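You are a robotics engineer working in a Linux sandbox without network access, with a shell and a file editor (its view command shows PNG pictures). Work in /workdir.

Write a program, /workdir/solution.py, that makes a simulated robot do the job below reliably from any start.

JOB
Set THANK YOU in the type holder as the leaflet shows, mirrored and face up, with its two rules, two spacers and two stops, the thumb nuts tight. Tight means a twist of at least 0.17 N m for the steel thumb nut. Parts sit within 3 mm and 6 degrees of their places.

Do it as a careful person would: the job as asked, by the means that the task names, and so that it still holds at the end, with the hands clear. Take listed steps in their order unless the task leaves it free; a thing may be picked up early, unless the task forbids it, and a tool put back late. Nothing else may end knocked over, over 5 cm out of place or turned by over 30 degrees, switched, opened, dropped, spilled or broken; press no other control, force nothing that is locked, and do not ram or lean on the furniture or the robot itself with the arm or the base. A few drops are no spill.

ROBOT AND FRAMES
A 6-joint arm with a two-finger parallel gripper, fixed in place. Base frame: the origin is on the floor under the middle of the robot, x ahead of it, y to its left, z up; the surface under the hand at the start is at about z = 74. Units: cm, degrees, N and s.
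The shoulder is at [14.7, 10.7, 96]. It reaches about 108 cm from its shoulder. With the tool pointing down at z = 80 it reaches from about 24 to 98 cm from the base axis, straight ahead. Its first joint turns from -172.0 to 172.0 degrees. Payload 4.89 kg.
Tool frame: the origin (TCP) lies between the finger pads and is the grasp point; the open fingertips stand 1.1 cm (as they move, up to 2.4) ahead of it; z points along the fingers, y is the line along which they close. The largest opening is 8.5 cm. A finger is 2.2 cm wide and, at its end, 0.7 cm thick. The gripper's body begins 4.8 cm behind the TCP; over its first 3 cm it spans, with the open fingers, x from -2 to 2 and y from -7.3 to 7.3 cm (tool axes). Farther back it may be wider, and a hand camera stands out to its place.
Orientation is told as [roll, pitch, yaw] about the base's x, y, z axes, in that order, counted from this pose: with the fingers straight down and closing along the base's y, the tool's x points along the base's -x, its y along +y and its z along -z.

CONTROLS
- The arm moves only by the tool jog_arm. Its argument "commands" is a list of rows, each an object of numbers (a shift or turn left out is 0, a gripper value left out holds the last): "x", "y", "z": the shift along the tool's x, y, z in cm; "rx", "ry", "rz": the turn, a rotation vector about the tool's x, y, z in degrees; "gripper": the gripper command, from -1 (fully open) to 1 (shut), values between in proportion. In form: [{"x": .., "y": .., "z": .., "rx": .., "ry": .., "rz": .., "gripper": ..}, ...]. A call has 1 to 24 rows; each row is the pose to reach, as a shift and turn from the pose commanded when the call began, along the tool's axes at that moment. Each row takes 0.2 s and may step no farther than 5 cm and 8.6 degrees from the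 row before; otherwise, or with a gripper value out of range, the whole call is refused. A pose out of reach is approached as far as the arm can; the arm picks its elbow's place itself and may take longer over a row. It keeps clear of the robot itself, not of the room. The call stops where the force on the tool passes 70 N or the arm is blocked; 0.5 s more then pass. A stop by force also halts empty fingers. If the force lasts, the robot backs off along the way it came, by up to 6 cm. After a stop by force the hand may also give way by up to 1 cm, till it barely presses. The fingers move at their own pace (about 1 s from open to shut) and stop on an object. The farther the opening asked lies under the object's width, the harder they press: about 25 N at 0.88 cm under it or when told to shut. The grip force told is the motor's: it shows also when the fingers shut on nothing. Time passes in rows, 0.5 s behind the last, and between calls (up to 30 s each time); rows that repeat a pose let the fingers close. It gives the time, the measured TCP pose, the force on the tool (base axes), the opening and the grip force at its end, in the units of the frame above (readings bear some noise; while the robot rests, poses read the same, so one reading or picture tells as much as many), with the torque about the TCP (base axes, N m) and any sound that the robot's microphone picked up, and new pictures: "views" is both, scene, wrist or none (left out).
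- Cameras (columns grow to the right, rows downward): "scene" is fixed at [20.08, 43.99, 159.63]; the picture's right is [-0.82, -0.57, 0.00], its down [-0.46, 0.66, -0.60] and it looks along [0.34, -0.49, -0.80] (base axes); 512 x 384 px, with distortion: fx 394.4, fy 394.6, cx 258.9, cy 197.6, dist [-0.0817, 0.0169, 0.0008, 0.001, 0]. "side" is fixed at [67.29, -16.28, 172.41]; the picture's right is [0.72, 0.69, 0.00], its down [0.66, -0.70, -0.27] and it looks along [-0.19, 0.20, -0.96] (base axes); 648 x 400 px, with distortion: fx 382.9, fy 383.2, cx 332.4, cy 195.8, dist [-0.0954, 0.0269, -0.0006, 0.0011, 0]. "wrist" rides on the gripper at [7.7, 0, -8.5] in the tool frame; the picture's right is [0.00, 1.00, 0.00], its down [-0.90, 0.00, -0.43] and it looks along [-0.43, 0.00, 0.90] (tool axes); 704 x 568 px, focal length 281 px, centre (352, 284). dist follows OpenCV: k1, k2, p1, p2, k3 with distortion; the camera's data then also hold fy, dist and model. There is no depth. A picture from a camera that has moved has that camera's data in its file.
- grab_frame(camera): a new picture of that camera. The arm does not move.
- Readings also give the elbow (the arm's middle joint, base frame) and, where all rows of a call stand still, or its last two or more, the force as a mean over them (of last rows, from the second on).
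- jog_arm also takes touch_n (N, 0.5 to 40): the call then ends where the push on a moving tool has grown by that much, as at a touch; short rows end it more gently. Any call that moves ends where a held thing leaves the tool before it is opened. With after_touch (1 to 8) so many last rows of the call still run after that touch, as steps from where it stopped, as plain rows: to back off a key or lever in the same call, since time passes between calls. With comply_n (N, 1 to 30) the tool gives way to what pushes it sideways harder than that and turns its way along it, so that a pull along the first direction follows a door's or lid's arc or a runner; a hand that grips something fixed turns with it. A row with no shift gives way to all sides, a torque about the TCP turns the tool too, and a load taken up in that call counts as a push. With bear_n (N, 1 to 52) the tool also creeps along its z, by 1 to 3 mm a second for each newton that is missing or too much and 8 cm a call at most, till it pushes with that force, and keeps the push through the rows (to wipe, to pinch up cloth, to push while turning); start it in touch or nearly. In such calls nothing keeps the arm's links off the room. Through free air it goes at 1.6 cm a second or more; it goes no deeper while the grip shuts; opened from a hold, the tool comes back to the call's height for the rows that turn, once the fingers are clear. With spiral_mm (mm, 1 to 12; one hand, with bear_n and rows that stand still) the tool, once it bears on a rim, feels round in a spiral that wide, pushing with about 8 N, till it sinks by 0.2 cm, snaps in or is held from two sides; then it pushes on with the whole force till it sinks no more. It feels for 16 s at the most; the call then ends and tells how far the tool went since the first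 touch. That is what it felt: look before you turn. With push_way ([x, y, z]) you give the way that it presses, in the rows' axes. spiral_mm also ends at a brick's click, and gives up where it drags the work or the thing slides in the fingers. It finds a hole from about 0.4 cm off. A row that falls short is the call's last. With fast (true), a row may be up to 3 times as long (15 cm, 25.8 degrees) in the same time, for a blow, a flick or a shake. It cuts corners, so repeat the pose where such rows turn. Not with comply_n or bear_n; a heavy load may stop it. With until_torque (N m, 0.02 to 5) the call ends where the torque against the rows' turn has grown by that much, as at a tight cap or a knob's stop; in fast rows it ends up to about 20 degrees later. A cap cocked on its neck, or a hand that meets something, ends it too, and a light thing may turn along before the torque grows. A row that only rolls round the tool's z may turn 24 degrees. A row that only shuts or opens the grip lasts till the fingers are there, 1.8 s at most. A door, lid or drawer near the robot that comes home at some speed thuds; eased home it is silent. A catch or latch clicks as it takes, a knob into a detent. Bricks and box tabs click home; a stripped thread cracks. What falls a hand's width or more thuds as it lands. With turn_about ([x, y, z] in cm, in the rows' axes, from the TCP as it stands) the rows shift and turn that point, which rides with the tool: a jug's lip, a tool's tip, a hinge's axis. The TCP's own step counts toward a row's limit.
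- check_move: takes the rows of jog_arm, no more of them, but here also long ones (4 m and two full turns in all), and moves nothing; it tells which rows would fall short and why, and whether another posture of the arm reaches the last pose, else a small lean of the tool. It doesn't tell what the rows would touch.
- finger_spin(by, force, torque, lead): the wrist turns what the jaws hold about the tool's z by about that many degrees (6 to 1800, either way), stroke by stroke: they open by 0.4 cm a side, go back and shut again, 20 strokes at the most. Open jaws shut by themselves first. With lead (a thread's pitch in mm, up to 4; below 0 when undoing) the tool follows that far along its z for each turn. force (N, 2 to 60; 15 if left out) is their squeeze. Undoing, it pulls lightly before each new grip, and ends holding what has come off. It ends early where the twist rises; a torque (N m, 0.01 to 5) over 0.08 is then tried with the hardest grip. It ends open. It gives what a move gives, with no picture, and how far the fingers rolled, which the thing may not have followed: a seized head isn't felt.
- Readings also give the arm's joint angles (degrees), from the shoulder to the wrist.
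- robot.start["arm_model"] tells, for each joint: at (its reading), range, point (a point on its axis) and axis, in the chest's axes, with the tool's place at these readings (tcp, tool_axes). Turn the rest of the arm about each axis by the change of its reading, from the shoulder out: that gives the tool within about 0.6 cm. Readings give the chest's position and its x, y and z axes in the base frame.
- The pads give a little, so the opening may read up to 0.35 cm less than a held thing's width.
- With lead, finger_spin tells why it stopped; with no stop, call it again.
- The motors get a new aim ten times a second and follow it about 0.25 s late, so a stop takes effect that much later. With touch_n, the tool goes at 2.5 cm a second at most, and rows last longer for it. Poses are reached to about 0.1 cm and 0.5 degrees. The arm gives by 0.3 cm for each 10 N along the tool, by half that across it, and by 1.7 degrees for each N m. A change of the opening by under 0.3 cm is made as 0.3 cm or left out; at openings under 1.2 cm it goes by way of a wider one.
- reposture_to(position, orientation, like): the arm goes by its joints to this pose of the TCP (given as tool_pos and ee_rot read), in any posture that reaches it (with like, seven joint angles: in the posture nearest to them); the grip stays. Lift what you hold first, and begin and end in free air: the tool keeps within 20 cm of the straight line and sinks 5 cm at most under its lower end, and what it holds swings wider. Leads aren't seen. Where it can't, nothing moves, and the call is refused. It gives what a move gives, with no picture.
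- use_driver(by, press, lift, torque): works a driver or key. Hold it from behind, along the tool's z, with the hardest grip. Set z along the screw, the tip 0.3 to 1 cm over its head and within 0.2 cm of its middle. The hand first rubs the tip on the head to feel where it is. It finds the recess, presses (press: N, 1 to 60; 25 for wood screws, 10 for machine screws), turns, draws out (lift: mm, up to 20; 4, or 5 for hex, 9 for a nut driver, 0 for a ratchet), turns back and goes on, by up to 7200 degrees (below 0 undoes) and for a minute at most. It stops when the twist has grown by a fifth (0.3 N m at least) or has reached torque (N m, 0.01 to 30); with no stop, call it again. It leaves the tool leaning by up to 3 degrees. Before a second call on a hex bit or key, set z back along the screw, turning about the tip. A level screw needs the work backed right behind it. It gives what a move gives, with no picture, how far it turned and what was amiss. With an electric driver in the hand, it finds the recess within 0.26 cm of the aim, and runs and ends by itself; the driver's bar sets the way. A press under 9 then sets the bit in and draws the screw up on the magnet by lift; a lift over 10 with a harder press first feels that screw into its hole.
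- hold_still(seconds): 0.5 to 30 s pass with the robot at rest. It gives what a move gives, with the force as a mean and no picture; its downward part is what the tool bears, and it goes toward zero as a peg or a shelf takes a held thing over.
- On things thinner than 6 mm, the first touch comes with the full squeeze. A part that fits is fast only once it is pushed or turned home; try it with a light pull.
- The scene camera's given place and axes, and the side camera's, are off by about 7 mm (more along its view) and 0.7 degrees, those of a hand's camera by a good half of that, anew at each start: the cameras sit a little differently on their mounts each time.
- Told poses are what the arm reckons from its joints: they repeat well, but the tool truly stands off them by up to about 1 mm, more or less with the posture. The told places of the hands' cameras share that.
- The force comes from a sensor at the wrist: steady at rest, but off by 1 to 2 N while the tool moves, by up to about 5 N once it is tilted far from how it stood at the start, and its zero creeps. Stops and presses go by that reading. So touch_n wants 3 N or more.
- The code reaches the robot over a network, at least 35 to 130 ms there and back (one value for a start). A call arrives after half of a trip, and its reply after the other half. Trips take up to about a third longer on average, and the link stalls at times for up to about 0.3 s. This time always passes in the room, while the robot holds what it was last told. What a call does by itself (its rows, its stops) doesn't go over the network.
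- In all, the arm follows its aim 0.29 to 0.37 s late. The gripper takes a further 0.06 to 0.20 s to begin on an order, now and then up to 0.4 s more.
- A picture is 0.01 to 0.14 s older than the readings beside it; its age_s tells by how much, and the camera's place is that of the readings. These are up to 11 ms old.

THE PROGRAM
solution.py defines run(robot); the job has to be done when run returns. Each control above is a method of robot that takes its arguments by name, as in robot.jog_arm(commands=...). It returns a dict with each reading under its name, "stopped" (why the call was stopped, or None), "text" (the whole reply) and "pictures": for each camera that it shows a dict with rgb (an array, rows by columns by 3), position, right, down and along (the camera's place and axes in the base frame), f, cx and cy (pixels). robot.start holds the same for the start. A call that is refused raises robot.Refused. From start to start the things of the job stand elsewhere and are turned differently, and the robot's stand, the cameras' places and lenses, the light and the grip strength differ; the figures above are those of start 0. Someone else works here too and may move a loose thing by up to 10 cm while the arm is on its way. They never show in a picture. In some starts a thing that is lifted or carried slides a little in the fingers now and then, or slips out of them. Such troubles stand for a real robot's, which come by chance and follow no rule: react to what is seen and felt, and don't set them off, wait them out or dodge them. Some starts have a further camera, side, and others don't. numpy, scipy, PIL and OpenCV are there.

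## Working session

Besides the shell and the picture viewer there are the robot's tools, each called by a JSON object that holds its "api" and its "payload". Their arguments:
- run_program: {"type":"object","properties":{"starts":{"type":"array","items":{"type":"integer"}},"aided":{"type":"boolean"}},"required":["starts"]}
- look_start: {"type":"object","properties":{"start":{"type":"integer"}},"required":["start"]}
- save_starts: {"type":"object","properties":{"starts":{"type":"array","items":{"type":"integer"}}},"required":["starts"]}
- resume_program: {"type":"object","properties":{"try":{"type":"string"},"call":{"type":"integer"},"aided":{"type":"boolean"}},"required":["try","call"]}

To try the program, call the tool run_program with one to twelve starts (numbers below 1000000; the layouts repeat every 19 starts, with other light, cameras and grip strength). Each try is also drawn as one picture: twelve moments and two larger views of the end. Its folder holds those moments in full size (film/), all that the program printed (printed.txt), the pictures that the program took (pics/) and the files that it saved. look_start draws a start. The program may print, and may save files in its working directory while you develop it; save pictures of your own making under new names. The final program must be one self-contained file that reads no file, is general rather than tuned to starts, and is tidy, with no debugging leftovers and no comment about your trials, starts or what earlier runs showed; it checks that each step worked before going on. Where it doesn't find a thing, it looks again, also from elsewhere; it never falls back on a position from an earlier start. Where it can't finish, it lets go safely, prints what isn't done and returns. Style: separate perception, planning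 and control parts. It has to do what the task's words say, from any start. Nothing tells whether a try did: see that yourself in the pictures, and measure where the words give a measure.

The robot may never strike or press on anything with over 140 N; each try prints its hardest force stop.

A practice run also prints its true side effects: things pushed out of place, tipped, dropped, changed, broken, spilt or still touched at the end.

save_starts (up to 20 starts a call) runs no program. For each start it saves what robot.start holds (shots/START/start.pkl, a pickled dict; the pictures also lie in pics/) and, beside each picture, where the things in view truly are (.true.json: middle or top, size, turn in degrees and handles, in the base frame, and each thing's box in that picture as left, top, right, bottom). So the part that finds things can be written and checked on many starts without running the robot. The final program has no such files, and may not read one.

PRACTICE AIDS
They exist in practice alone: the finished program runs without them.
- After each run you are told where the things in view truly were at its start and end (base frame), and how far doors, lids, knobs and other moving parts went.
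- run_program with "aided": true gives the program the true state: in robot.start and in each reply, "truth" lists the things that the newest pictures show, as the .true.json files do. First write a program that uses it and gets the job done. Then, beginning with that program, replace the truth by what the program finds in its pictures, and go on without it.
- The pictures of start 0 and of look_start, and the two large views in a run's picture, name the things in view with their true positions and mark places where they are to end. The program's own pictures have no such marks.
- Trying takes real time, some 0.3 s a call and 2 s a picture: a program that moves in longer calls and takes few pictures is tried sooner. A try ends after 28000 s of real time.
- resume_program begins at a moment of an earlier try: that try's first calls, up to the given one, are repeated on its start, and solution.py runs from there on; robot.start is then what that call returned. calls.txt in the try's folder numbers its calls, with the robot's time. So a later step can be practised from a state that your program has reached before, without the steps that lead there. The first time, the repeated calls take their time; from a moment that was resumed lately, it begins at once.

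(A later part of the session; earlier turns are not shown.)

{"api": "run_program", "payload": {"starts": [34,35,36,37,38,39,40,41,42,43]}}

```text
start 34: the program ran to its end; ended at 901 s after 321 calls; force stops 0; side effects: none; picture: runs/031_start34/film.png
truly, at the start (base frame, cm): brass letter t middle [20.6, 87.8, 75.2], turned 23.0 degrees; brass letter h middle [27.5, 83.0, 75.2], turned -62.0 degrees; brass letter a middle [17.0, 74.4, 75.2], turned -155.0 degrees; brass letter n middle [26.1, 68.5, 75.2], turned -152.0 degrees; brass letter k middle [29.0, 89.2, 75.2], turned -77.0 degrees; blank spacer middle [41.6, 48.5, 75.0], turned 167.0 degrees; brass letter y middle [36.0, 82.5, 75.2], turned 160.0 degrees; brass letter o middle [28.2, 72.4, 75.2], turned -128.0 degrees; brass letter u middle [54.9, 62.5, 75.2], turned -115.0 degrees; blank spacer middle [71.7, 54.2, 75.0], turned 91.0 degrees; brass rule middle [31.6, 57.2, 75.2], turned -108.0 degrees; line stop middle [61.9, 59.6, 75.0], turned -136.0 degrees; brass rule middle [44.4, 54.6, 75.2], turned 124.0 degrees; line stop middle [72.3, 45.8, 75.0], turned 16.0 degrees; steel thumb nut middle [55.4, 51.7, 74.6], turned 117.0 degrees; steel thumb nut middle [28.3, 47.1, 74.6], turned -18.0 degrees
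truly, at the end (base frame, cm): brass letter t middle [49.5, 69.7, 75.8], turned -45.0 degrees; brass letter h middle [48.2, 71.1, 75.8], turned -45.0 degrees; brass letter a middle [46.7, 72.5, 75.8], turned -45.0 degrees; brass letter n middle [45.2, 74.1, 75.8], turned 135.0 degrees; brass letter k middle [43.7, 75.5, 75.8], turned -45.0 degrees; blank spacer middle [46.2, 66.5, 75.6], turned 135.0 degrees; brass letter y middle [44.8, 67.9, 75.8], turned -45.0 degrees; brass letter o middle [43.3, 69.4, 75.8], turned 135.0 degrees; brass letter u middle [41.8, 70.9, 75.8], turned -45.0 degrees; blank spacer middle [40.5, 72.2, 75.6], turned 135.0 degrees; brass rule middle [40.5, 66.6, 75.8], turned -45.0 degrees; line stop middle [40.9, 78.3, 75.6], turned -45.0 degrees; brass rule middle [49.4, 75.4, 75.8], turned 135.0 degrees; line stop middle [37.7, 75.1, 75.6], turned -45.0 degrees; steel thumb nut middle [39.6, 79.6, 76.1], turned 125.0 degrees; steel thumb nut middle [36.3, 76.4, 76.1], turned -27.0 degrees
THANK YOU is set.

start 35: the program ran to its end; ended at 825 s after 284 calls; force stops 0; side effects: none; picture: runs/031_start35/film.png
truly, at the start (base frame, cm): brass letter t middle [65.1, -2.1, 75.2], turned 104.0 degrees; brass letter h middle [78.4, 2.8, 75.2], turned 41.0 degrees; brass letter a middle [57.8, 28.0, 75.2], turned 42.0 degrees; brass letter n middle [40.9, 22.2, 75.2], turned -95.0 degrees; brass letter k middle [76.2, 42.4, 75.2], turned -80.0 degrees; blank spacer middle [53.7, 4.1, 75.0], turned 59.0 degrees; brass letter y middle [76.2, 32.1, 75.2], turned 58.0 degrees; brass letter o middle [78.3, 10.3, 75.2], turned -90.0 degrees; brass letter u middle [73.1, 37.6, 75.2], turned -76.0 degrees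; blank spacer middle [78.9, -7.6, 75.0], turned -99.0 degrees; brass rule middle [77.8, -18.4, 75.2], turned 133.0 degrees; line stop middle [51.6, 15.5, 75.0], turned -119.0 degrees; brass rule middle [45.3, -3.7, 75.2], turned -131.0 degrees; line stop middle [60.7, -21.9, 75.0], turned -98.0 degrees; steel thumb nut middle [87.1, -16.9, 74.6], turned -88.0 degrees; steel thumb nut middle [53.2, -10.6, 74.6], turned 6.0 degrees
truly, at the end (base frame, cm): brass letter t middle [69.3, 4.3, 75.8], turned -90.0 degrees; brass letter h middle [69.3, 6.2, 75.8], turned 90.0 degrees; brass letter a middle [69.3, 8.3, 75.8], turned -90.0 degrees; brass letter n middle [69.3, 10.5, 75.8], turned -90.0 degrees; brass letter k middle [69.3, 12.5, 75.8], turned -90.0 degrees; blank spacer middle [64.7, 4.4, 75.6], turned 90.0 degrees; brass letter y middle [64.7, 6.4, 75.8], turned -90.0 degrees; brass letter o middle [64.7, 8.5, 75.8], turned -90.0 degrees; brass letter u middle [64.7, 10.6, 75.8], turned -90.0 degrees; blank spacer middle [64.7, 12.5, 75.6], turned -90.0 degrees; brass rule middle [60.8, 8.5, 75.8], turned 90.0 degrees; line stop middle [69.3, 16.5, 75.6], turned -90.0 degrees; brass rule middle [73.3, 8.4, 75.8], turned -90.0 degrees; line stop middle [64.7, 16.5, 75.6], turned -90.0 degrees; steel thumb nut middle [64.7, 18.3, 76.1], turned 132.0 degrees; steel thumb nut middle [69.3, 18.3, 76.1], turned 11.0 degrees
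THANK YOU is set.

start 36: the program ran to its end; ended at 1053 s after 398 calls; force stops 0; side effects: none; picture: runs/031_start36/film.png
truly, at the start (base frame, cm): brass letter t middle [78.1, -38.1, 75.2], turned -140.0 degrees; brass letter h middle [59.5, -12.0, 75.2], turned 175.0 degrees; brass letter a middle [88.5, -14.2, 75.2], turned 26.0 degrees; brass letter n middle [83.1, -34.6, 75.2], turned 42.0 degrees; brass letter k middle [83.5, -24.7, 75.2], turned 3.0 degrees; blank spacer middle [58.1, -18.0, 75.0], turned 116.0 degrees; brass letter y middle [90.8, -23.7, 75.2], turned -75.0 degrees; brass letter o middle [81.2, -6.7, 75.2], turned 118.0 degrees; brass letter u middle [58.8, -1.6, 75.2], turned -175.0 degrees; blank spacer middle [48.5, -41.3, 75.0], turned -82.0 degrees; brass rule middle [40.4, -31.6, 75.2], turned -93.0 degrees; line stop middle [59.8, -61.5, 75.0], turned 136.0 degrees; brass rule middle [54.8, -25.5, 75.2], turned -36.0 degrees; line stop middle [53.4, -47.4, 75.0], turned -70.0 degrees; steel thumb nut middle [49.0, -52.3, 74.6], turned -104.0 degrees; steel thumb nut middle [51.7, -69.8, 74.6], turned 100.0 degrees
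truly, at the end (base frame, cm): brass letter t middle [62.6, -42.5, 75.8], turned -135.0 degrees; brass letter h middle [64.0, -41.1, 75.8], turned -135.0 degrees; brass letter a middle [65.5, -39.6, 75.8], turned -135.0 degrees; brass letter n middle [67.0, -38.1, 75.8], turned 45.0 degrees; brass letter k middle [68.4, -36.6, 75.8], turned -135.0 degrees; blank spacer middle [65.1, -33.4, 75.6], turned 45.0 degrees; brass letter y middle [60.9, -37.7, 75.8], turned -135.0 degrees; brass letter o middle [62.3, -36.2, 75.8], turned 45.0 degrees; brass letter u middle [63.8, -34.8, 75.8], turned -135.0 degrees; blank spacer middle [59.5, -39.1, 75.6], turned -135.0 degrees; brass rule middle [59.5, -33.4, 75.8], turned -135.0 degrees; line stop middle [68.0, -30.6, 75.6], turned -135.0 degrees; brass rule middle [68.4, -42.3, 75.8], turned -135.0 degrees; line stop middle [71.3, -33.8, 75.6], turned -135.0 degrees; steel thumb nut middle [72.6, -32.5, 76.1], turned -95.0 degrees; steel thumb nut middle [69.3, -29.3, 76.1], turned 1.0 degrees
T of line 1: the fingers touched something beside the T
spacer of line 2: the part slipped out of the fingers
nut of line 1: the part slipped out of the fingers
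nut of line 2: the part slipped out of the fingers
rule of line 2: the part slipped out of the fingers
THANK YOU is set.

start 37: the program ran to its end; ended at 990 s after 353 calls; force stops 0; side effects: none; picture: runs/031_start37/film.png
truly, at the start (base frame, cm): brass letter t middle [45.6, 31.8, 75.2], turned 108.0 degrees; brass letter h middle [51.6, 28.8, 75.2], turned 154.0 degrees; brass letter a middle [42.2, 15.0, 75.2], turned -90.0 degrees; brass letter n middle [71.4, 26.8, 75.2], turned 7.0 degrees; brass letter k middle [58.4, 25.8, 75.2], turned -177.0 degrees; blank spacer middle [74.1, 16.1, 75.0], turned 28.0 degrees; brass letter y middle [77.8, 39.1, 75.2], turned -158.0 degrees; brass letter o middle [71.7, -0.5, 75.2], turned -31.0 degrees; brass letter u middle [68.0, 37.4, 75.2], turned 146.0 degrees; blank spacer middle [67.6, -26.9, 75.0], turned -159.0 degrees; brass rule middle [60.0, -30.2, 75.2], turned 65.0 degrees; line stop middle [34.4, -1.9, 75.0], turned -122.0 degrees; brass rule middle [50.3, 11.7, 75.2], turned -83.0 degrees; line stop middle [52.1, -6.4, 75.0], turned 143.0 degrees; steel thumb nut middle [66.0, -33.1, 74.6], turned -106.0 degrees; steel thumb nut middle [88.9, -27.0, 74.6], turned 113.0 degrees
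truly, at the end (base frame, cm): brass letter t middle [64.3, -0.7, 75.8], turned -90.0 degrees; brass letter h middle [64.3, 1.2, 75.8], turned 90.0 degrees; brass letter a middle [64.3, 3.3, 75.8], turned -90.0 degrees; brass letter n middle [64.3, 5.5, 75.8], turned -90.0 degrees; brass letter k middle [64.3, 7.5, 75.8], turned -90.0 degrees; blank spacer middle [59.7, -0.6, 75.6], turned -90.0 degrees; brass letter y middle [59.7, 1.4, 75.8], turned -90.0 degrees; brass letter o middle [59.7, 3.5, 75.8], turned -90.0 degrees; brass letter u middle [59.7, 5.6, 75.8], turned -90.0 degrees; blank spacer middle [59.7, 7.5, 75.6], turned -90.0 degrees; brass rule middle [55.7, 3.5, 75.8], turned 90.0 degrees; line stop middle [59.7, 11.5, 75.6], turned -90.0 degrees; brass rule middle [68.3, 3.5, 75.8], turned -90.0 degrees; line stop middle [64.3, 11.5, 75.6], turned -90.0 degrees; steel thumb nut middle [64.3, 13.3, 76.1], turned -101.0 degrees; steel thumb nut middle [59.7, 13.3, 76.1], turned 72.0 degrees
T of line 1: the part slipped out of the fingers
N of line 1: the part slipped out of the fingers
THANK YOU is set.

start 38: the program ran to its end; ended at 884 s after 307 calls; force stops 0; side effects: none; picture: runs/031_start38/film.png
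truly, at the start (base frame, cm): brass letter t middle [61.2, 32.0, 75.2], turned -98.0 degrees; brass letter h middle [73.8, 14.1, 75.2], turned -139.0 degrees; brass letter a middle [45.2, 28.8, 75.2], turned 22.0 degrees; brass letter n middle [51.6, 17.8, 75.2], turned 153.0 degrees; brass letter k middle [69.0, 12.9, 75.2], turned 96.0 degrees; blank spacer middle [48.9, -29.1, 75.0], turned -58.0 degrees; brass letter y middle [56.4, 14.6, 75.2], turned 115.0 degrees; brass letter o middle [70.7, 29.1, 75.2], turned 130.0 degrees; brass letter u middle [43.5, 3.8, 75.2], turned 122.0 degrees; blank spacer middle [64.1, -26.3, 75.0], turned -166.0 degrees; brass rule middle [50.7, -19.2, 75.2], turned 35.0 degrees; line stop middle [44.2, -10.3, 75.0], turned 2.0 degrees; brass rule middle [42.3, -2.2, 75.2], turned 13.0 degrees; line stop middle [61.6, -12.4, 75.0], turned -118.0 degrees; steel thumb nut middle [73.0, -18.1, 74.6], turned 49.0 degrees; steel thumb nut middle [70.8, -13.3, 74.6], turned 33.0 degrees
truly, at the end (base frame, cm): brass letter t middle [64.3, -5.7, 75.8], turned -90.0 degrees; brass letter h middle [64.3, -3.8, 75.8], turned 90.0 degrees; brass letter a middle [64.3, -1.7, 75.8], turned -90.0 degrees; brass letter n middle [64.3, 0.5, 75.8], turned 90.0 degrees; brass letter k middle [64.3, 2.5, 75.8], turned -90.0 degrees; blank spacer middle [59.7, 2.5, 75.6], turned -90.0 degrees; brass letter y middle [59.7, -3.6, 75.8], turned -90.0 degrees; brass letter o middle [59.7, -1.5, 75.8], turned 90.0 degrees; brass letter u middle [59.7, 0.6, 75.8], turned -90.0 degrees; blank spacer middle [59.7, -5.6, 75.6], turned -90.0 degrees; brass rule middle [55.7, -1.6, 75.8], turned 90.0 degrees; line stop middle [59.7, 6.5, 75.6],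 turned -90.0 degrees; brass rule middle [68.2, -1.5, 75.8], turned -90.0 degrees; line stop middle [64.3, 6.5, 75.6], turned -90.0 degrees; steel thumb nut middle [59.7, 8.3, 76.1], turned 3.0 degrees; steel thumb nut middle [64.3, 8.3, 76.1], turned 39.0 degrees
T of line 1: the part slipped out of the fingers
THANK YOU is set.

start 39: the program ran to its end; ended at 993 s after 367 calls; force stops 0; side effects: none; picture: runs/031_start39/film.png
truly, at the start (base frame, cm): brass letter t middle [72.9, -4.8, 75.2], turned 114.0 degrees; brass letter h middle [51.3, 20.7, 75.2], turned 123.0 degrees; brass letter a middle [44.9, 34.3, 75.2], turned -62.0 degrees; brass letter n middle [72.9, 19.0, 75.2], turned -101.0 degrees; brass letter k middle [71.7, 12.0, 75.2], turned 117.0 degrees; blank spacer middle [70.0, -19.6, 75.0], turned 20.0 degrees; brass letter y middle [56.9, 27.3, 75.2], turned -91.0 degrees; brass letter o middle [46.6, -4.8, 75.2], turned 116.0 degrees; brass letter u middle [43.8, 21.1, 75.2], turned 147.0 degrees; blank spacer middle [84.7, -28.0, 75.0], turned 122.0 degrees; brass rule middle [39.5, -17.9, 75.2], turned 104.0 degrees; line stop middle [50.0, -17.9, 75.0], turned 26.0 degrees; brass rule middle [44.6, 4.6, 75.2], turned -120.0 degrees; line stop middle [62.1, -20.7, 75.0], turned 62.0 degrees; steel thumb nut middle [70.5, -36.0, 74.6], turned -150.0 degrees; steel thumb nut middle [47.5, -11.5, 74.6], turned -103.0 degrees
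truly, at the end (base frame, cm): brass letter t middle [64.3, -5.7, 75.8], turned -90.0 degrees; brass letter h middle [64.3, -3.8, 75.8], turned 90.0 degrees; brass letter a middle [64.3, -1.7, 75.8], turned -90.0 degrees; brass letter n middle [64.3, 0.5, 75.8], turned -90.0 degrees; brass letter k middle [64.3, 2.5, 75.8], turned -90.0 degrees; blank spacer middle [59.7, -5.6, 75.6], turned 90.0 degrees; brass letter y middle [59.7, -3.6, 75.8], turned -90.0 degrees; brass letter o middle [59.7, -1.5, 75.8], turned 90.0 degrees; brass letter u middle [59.7, 0.6, 75.8], turned -90.0 degrees; blank spacer middle [59.7, 2.5, 75.6], turned 90.0 degrees; brass rule middle [55.7, -1.6, 75.8], turned 90.0 degrees; line stop middle [64.3, 6.5, 75.6], turned -90.0 degrees; brass rule middle [68.3, -1.6, 75.8], turned -90.0 degrees; line stop middle [59.7, 6.5, 75.6], turned -90.0 degrees; steel thumb nut middle [59.7, 8.3, 76.1], turned 139.0 degrees; steel thumb nut middle [64.3, 8.3, 76.1], turned -100.0 degrees
H of line 1: the fingers missed the H
Y of line 2: the part slipped out of the fingers
THANK YOU is set.

start 40: the program ran to its end; ended at 984 s after 371 calls; force stops 0; side effects: none; picture: runs/031_start40/film.png
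truly, at the start (base frame, cm): brass letter t middle [86.7, 2.2, 75.2], turned 103.0 degrees; brass letter h middle [84.5, -5.6, 75.2], turned 2.0 degrees; brass letter a middle [80.8, 7.3, 75.2], turned -129.0 degrees; brass letter n middle [92.3, 3.3, 75.2], turned 67.0 degrees; brass letter k middle [69.7, 9.7, 75.2], turned 135.0 degrees; blank spacer middle [69.1, -44.7, 75.0], turned 150.0 degrees; brass letter y middle [59.5, -8.1, 75.2], turned 142.0 degrees; brass letter o middle [76.0, 12.8, 75.2], turned 87.0 degrees; brass letter u middle [78.0, -3.6, 75.2], turned -118.0 degrees; blank spacer middle [79.9, -35.8, 75.0], turned 102.0 degrees; brass rule middle [59.5, -20.0, 75.2], turned -15.0 degrees; line stop middle [64.6, -36.5, 75.0], turned -100.0 degrees; brass rule middle [77.6, -51.0, 75.2], turned -128.0 degrees; line stop middle [60.5, -26.0, 75.0], turned 32.0 degrees; steel thumb nut middle [72.9, -63.3, 74.6], turned -37.0 degrees; steel thumb nut middle [70.7, -39.4, 74.6], turned -14.0 degrees
truly, at the end (base frame, cm): brass letter t middle [79.3, -30.7, 75.8], turned -90.0 degrees; brass letter h middle [79.3, -28.8, 75.8], turned 90.0 degrees; brass letter a middle [79.3, -26.7, 75.8], turned -90.0 degrees; brass letter n middle [79.3, -24.5, 75.8], turned 90.0 degrees; brass letter k middle [79.3, -22.5, 75.8], turned -90.0 degrees; blank spacer middle [74.7, -22.6, 75.6], turned 90.0 degrees; brass letter y middle [74.7, -28.6, 75.8], turned -90.0 degrees; brass letter o middle [74.7, -26.5, 75.8], turned 90.0 degrees; brass letter u middle [74.7, -24.5, 75.8], turned -90.0 degrees; blank spacer middle [74.7, -30.6, 75.6], turned 90.0 degrees; brass rule middle [83.3, -26.6, 75.8], turned -90.0 degrees; line stop middle [74.7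, -18.5, 75.6], turned -90.0 degrees; brass rule middle [70.7, -26.6, 75.8], turned -90.0 degrees; line stop middle [79.3, -18.5, 75.6], turned -90.0 degrees; steel thumb nut middle [74.7, -16.7, 76.1], turned -13.0 degrees; steel thumb nut middle [79.3, -16.7, 76.1], turned -9.0 degrees
Y of line 2: the part slipped out of the fingers
spacer of line 2: the part slipped out of the fingers
THANK YOU is set.

start 41: the program ran to its end; ended at 1105 s after 421 calls; force stops 0; side effects: none; picture: runs/031_start41/film.png
truly, at the start (base frame, cm): brass letter t middle [50.1, 19.2, 75.2], turned -108.0 degrees; brass letter h middle [56.0, 29.4, 75.2], turned -14.0 degrees; brass letter a middle [44.1, 39.8, 75.2], turned 79.0 degrees; brass letter n middle [52.6, -3.8, 75.2], turned -27.0 degrees; brass letter k middle [55.3, 22.4, 75.2], turned 166.0 degrees; blank spacer middle [65.3, -20.8, 75.0], turned 88.0 degrees; brass letter y middle [38.3, 8.3, 75.2], turned -119.0 degrees; brass letter o middle [64.9, 32.2, 75.2], turned 114.0 degrees; brass letter u middle [48.9, 4.9, 75.2], turned -13.0 degrees; blank spacer middle [42.5, 0.4, 75.0], turned 97.0 degrees; brass rule middle [74.5, -26.5, 75.2], turned 148.0 degrees; line stop middle [45.4, 12.2, 75.0], turned -147.0 degrees; brass rule middle [57.8, -8.9, 75.2], turned 11.0 degrees; line stop middle [63.8, -29.4, 75.0], turned -81.0 degrees; steel thumb nut middle [69.2, -15.2, 74.6], turned -149.0 degrees; steel thumb nut middle [71.6, -7.2, 74.6], turned -74.0 degrees
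truly, at the end (base frame, cm): brass letter t middle [64.3, -0.7, 75.8], turned -90.0 degrees; brass letter h middle [64.3, 1.2, 75.8], turned -90.0 degrees; brass letter a middle [64.3, 3.3, 75.8], turned -90.0 degrees; brass letter n middle [64.3, 5.5, 75.8], turned -90.0 degrees; brass letter k middle [64.3, 7.5, 75.8], turned -90.0 degrees; blank spacer middle [59.7, 7.4, 75.6], turned 90.0 degrees; brass letter y middle [59.7, 1.4, 75.8], turned -90.0 degrees; brass letter o middle [59.7, 3.5, 75.8], turned 90.0 degrees; brass letter u middle [59.7, 5.5, 75.8], turned -90.0 degrees; blank spacer middle [59.7, -0.6, 75.6], turned 90.0 degrees; brass rule middle [55.7, 3.5, 75.8], turned 90.0 degrees; line stop middle [64.3, 11.5, 75.6], turned -90.0 degrees; brass rule middle [68.3, 3.5, 75.8], turned 90.0 degrees; line stop middle [59.7, 11.5, 75.6], turned -90.0 degrees; steel thumb nut middle [59.7, 13.3, 76.1], turned 110.0 degrees; steel thumb nut middle [64.3, 13.3, 76.1], turned -113.0 degrees
T of line 1: the fingers missed the T
A of line 1: the part slipped out of the fingers
nut of line 1: the part slipped out of the fingers
nut of line 1: the fingers touched something beside the nut
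THANK YOU is set.

start 42: the program ran to its end; ended at 1064 s after 384 calls; force stops 0; side effects: none; picture: runs/031_start42/film.png
truly, at the start (base frame, cm): brass letter t middle [54.1, 23.2, 75.2], turned -159.0 degrees; brass letter h middle [57.2, 32.7, 75.2], turned 155.0 degrees; brass letter a middle [82.1, 9.3, 75.2], turned -74.0 degrees; brass letter n middle [71.4, 46.9, 75.2], turned -97.0 degrees; brass letter k middle [60.6, 21.8, 75.2], turned 43.0 degrees; blank spacer middle [60.9, 2.2, 75.0], turned -149.0 degrees; brass letter y middle [68.9, 33.7, 75.2], turned 73.0 degrees; brass letter o middle [69.5, 21.6, 75.2], turned -136.0 degrees; brass letter u middle [82.6, 17.8, 75.2], turned -161.0 degrees; blank spacer middle [72.4, -7.6, 75.0], turned 20.0 degrees; brass rule middle [46.0, -1.7, 75.2], turned -121.0 degrees; line stop middle [78.4, -13.4, 75.0], turned 105.0 degrees; brass rule middle [67.1, -21.3, 75.2], turned -42.0 degrees; line stop middle [86.5, -27.6, 75.0], turned 65.0 degrees; steel thumb nut middle [61.4, -6.1, 74.6], turned -172.0 degrees; steel thumb nut middle [77.3, -25.8, 74.6], turned -80.0 degrees
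truly, at the end (base frame, cm): brass letter t middle [74.3, -0.7, 75.8], turned -90.0 degrees; brass letter h middle [74.3, 1.2, 75.8], turned -90.0 degrees; brass letter a middle [74.3, 3.3, 75.8], turned -90.0 degrees; brass letter n middle [74.3, 5.5, 75.8], turned -90.0 degrees; brass letter k middle [74.3, 7.5, 75.8], turned -90.0 degrees; blank spacer middle [69.7, -0.6, 75.6], turned -90.0 degrees; brass letter y middle [69.7, 1.4, 75.8], turned -90.0 degrees; brass letter o middle [69.7, 3.5, 75.8], turned 90.0 degrees; brass letter u middle [69.7, 5.5, 75.8], turned -90.0 degrees; blank spacer middle [69.7, 7.5, 75.6], turned -90.0 degrees; brass rule middle [78.2, 3.4, 75.8], turned 90.0 degrees; line stop middle [74.3, 11.5, 75.6], turned -90.0 degrees; brass rule middle [65.7, 3.5, 75.8], turned -90.0 degrees; line stop middle [69.7, 11.5, 75.6], turned -90.0 degrees; steel thumb nut middle [74.3, 13.3, 76.1], turned -165.0 degrees; steel thumb nut middle [69.7, 13.3, 76.1], turned -54.0 degrees
Y of line 2: the part slipped out of the fingers
O of line 2: the part slipped out of the fingers
rule of line 1: the part slipped out of the fingers
rule of line 2: the fingers missed the rule
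THANK YOU is set.

start 43: the program ran to its end; ended at 856 s after 305 calls; force stops 0; side effects: none; picture: runs/031_start43/film.png
truly, at the start (base frame, cm): brass letter t middle [67.0, 33.0, 75.2], turned -14.0 degrees; brass letter h middle [68.6, 26.0, 75.2], turned 10.0 degrees; brass letter a middle [52.7, 42.2, 75.2], turned -109.0 degrees; brass letter n middle [67.3, 40.3, 75.2], turned -34.0 degrees; brass letter k middle [41.1, 18.9, 75.2], turned -133.0 degrees; blank spacer middle [71.1, -13.5, 75.0], turned 33.0 degrees; brass letter y middle [76.2, 35.1, 75.2], turned 147.0 degrees; brass letter o middle [48.4, 13.5, 75.2], turned -175.0 degrees; brass letter u middle [46.2, 20.0, 75.2], turned 33.0 degrees; blank spacer middle [59.5, -27.2, 75.0], turned 67.0 degrees; brass rule middle [55.3, 17.3, 75.2], turned -113.0 degrees; line stop middle [60.1, -9.2, 75.0], turned 84.0 degrees; brass rule middle [71.9, -24.3, 75.2], turned -145.0 degrees; line stop middle [49.5, -10.8, 75.0], turned 125.0 degrees; steel thumb nut middle [87.5, -25.0, 74.6], turned -76.0 degrees; steel thumb nut middle [68.3, -7.9, 74.6], turned 35.0 degrees
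truly, at the end (base frame, cm): brass letter t middle [69.3, -0.7, 75.8], turned -90.0 degrees; brass letter h middle [69.3, 1.2, 75.8], turned -90.0 degrees; brass letter a middle [69.3, 3.3, 75.8], turned -90.0 degrees; brass letter n middle [69.3, 5.5, 75.8], turned -90.0 degrees; brass letter k middle [69.3, 7.5, 75.8], turned -90.0 degrees; blank spacer middle [64.7, -0.6, 75.6], turned 90.0 degrees; brass letter y middle [64.7, 1.4, 75.8], turned -90.0 degrees; brass letter o middle [64.7, 3.5, 75.8], turned 90.0 degrees; brass letter u middle [64.7, 5.5, 75.8], turned -90.0 degrees; blank spacer middle [64.7, 7.4, 75.6], turned 90.0 degrees; brass rule middle [73.2, 3.4, 75.8], turned -90.0 degrees; line stop middle [69.3, 11.4, 75.6], turned -90.0 degrees; brass rule middle [60.7, 3.5, 75.8], turned -90.0 degrees; line stop middle [64.7, 11.4, 75.6], turned -90.0 degrees; steel thumb nut middle [64.7, 13.3, 76.1], turned -146.0 degrees; steel thumb nut middle [69.3, 13.3, 76.1], turned 40.0 degrees
A of line 1: the fingers missed the A
THANK YOU is set.
```

View /workdir/runs/031_start36/film.png

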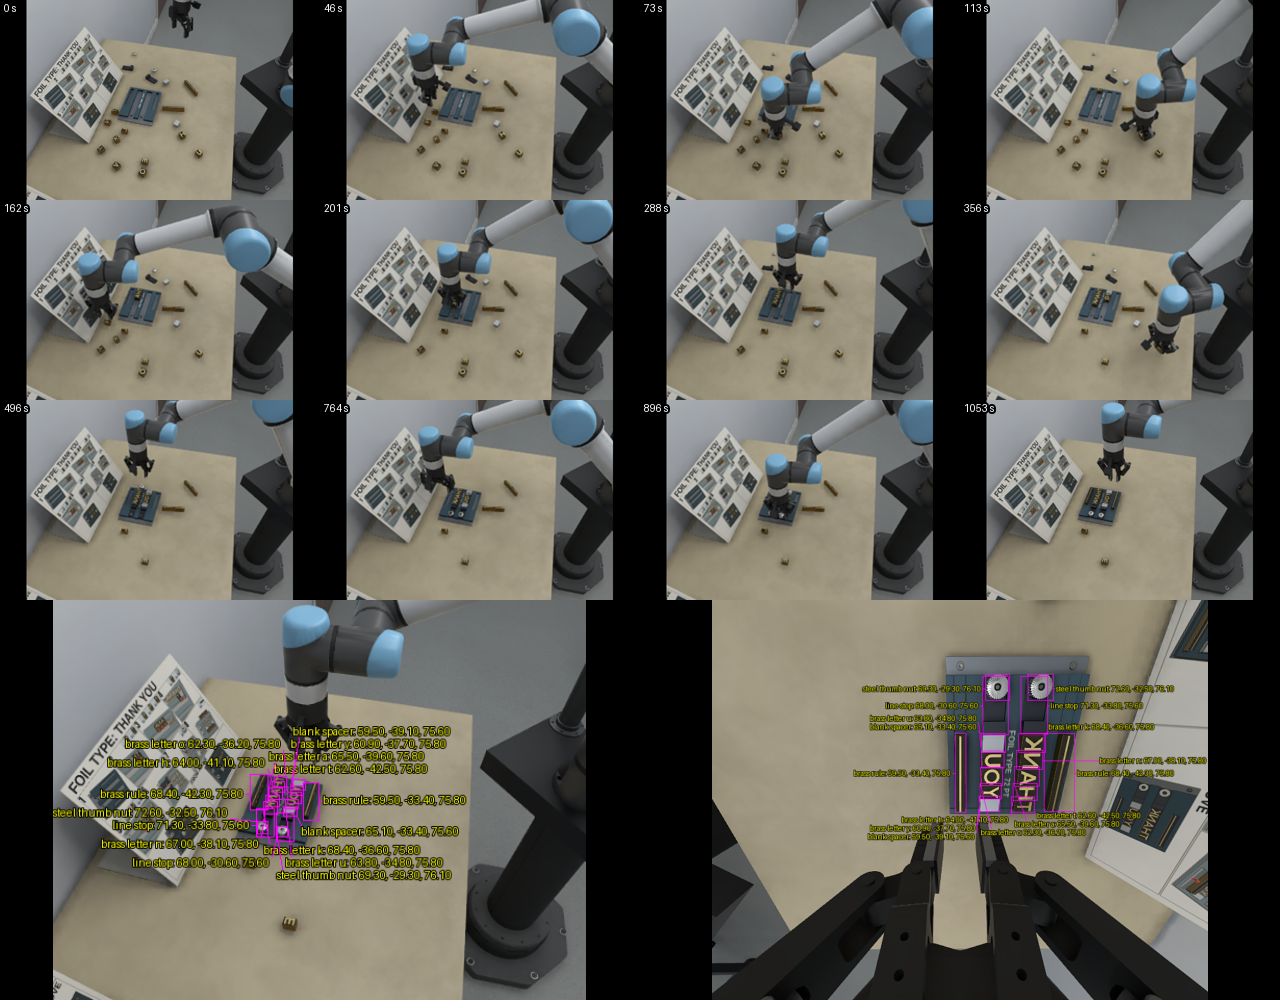

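```bash
cd /workdir; ls runs/031_start36 runs/031_start36/film; grep -i spin runs/031_start3[4-6]/calls.txt | cut -c1-260 | head -30; grep -n -i "twist\|N m" runs/030_start8/log.txt | cut -c1-260 | head
```

```text
runs/031_start36:
calls.txt
film
film.png
pics
printed.txt
solution.py

runs/031_start36/film:
00_0s.png
01_46s.png
02_73s.png
03_113s.png
04_162s.png
05_201s.png
06_288s.png
07_356s.png
08_496s.png
09_764s.png
10_896s.png
11_1053s.png
runs/031_start34/calls.txt:253 501.4 s finger_spin
runs/031_start34/calls.txt:255 564.6 s finger_spin
runs/031_start34/calls.txt:257 602.3 s finger_spin
runs/031_start34/calls.txt:258 616.3 s finger_spin
runs/031_start34/calls.txt:276 703.6 s finger_spin
runs/031_start34/calls.txt:278 766.4 s finger_spin
runs/031_start34/calls.txt:280 804.0 s finger_spin
runs/031_start34/calls.txt:281 826.5 s finger_spin
runs/031_start34/calls.txt:282 839.1 s finger_spin
runs/031_start35/calls.txt:214 410.0 s finger_spin
runs/031_start35/calls.txt:216 473.6 s finger_spin
runs/031_start35/calls.txt:218 511.0 s finger_spin
runs/031_start35/calls.txt:219 546.8 s finger_spin
runs/031_start35/calls.txt:239 643.3 s finger_spin
runs/031_start35/calls.txt:241 706.3 s finger_spin
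runs/031_start35/calls.txt:243 743.6 s finger_spin
runs/031_start35/calls.txt:244 757.0 s finger_spin
runs/031_start36/calls.txt:304 587.8 s finger_spin
runs/031_start36/calls.txt:306 650.5 s finger_spin
runs/031_start36/calls.txt:308 688.0 s finger_spin
runs/031_start36/calls.txt:309 717.0 s finger_spin
runs/031_start36/calls.txt:342 833.7 s finger_spin
runs/031_start36/calls.txt:344 895.9 s finger_spin
runs/031_start36/calls.txt:346 933.0 s finger_spin
runs/031_start36/calls.txt:347 953.9 s finger_spin
runs/031_start36/calls.txt:348 966.6 s finger_spin
407:  spin 0.14 H[-14.984   2.354   4.376  -0.5     0.1     4.422] rolled 381.0 the twist at the wrist rose to the torque asked for
408:  spin 0.22 H[-15.004   2.354   4.386  -0.3     0.1   -11.078] rolled 0.0 the twist at the wrist rose to the torque asked for
426:  spin 0.14 H[-14.992  -2.326   4.346   0.1    -0.7    64.522] rolled 349.0 the twist at the wrist rose to the torque asked for
427:  spin 0.22 H[-15.012  -2.326   4.346   0.     -0.7    50.322] rolled 8.0 the twist at the wrist rose to the torque asked for
```

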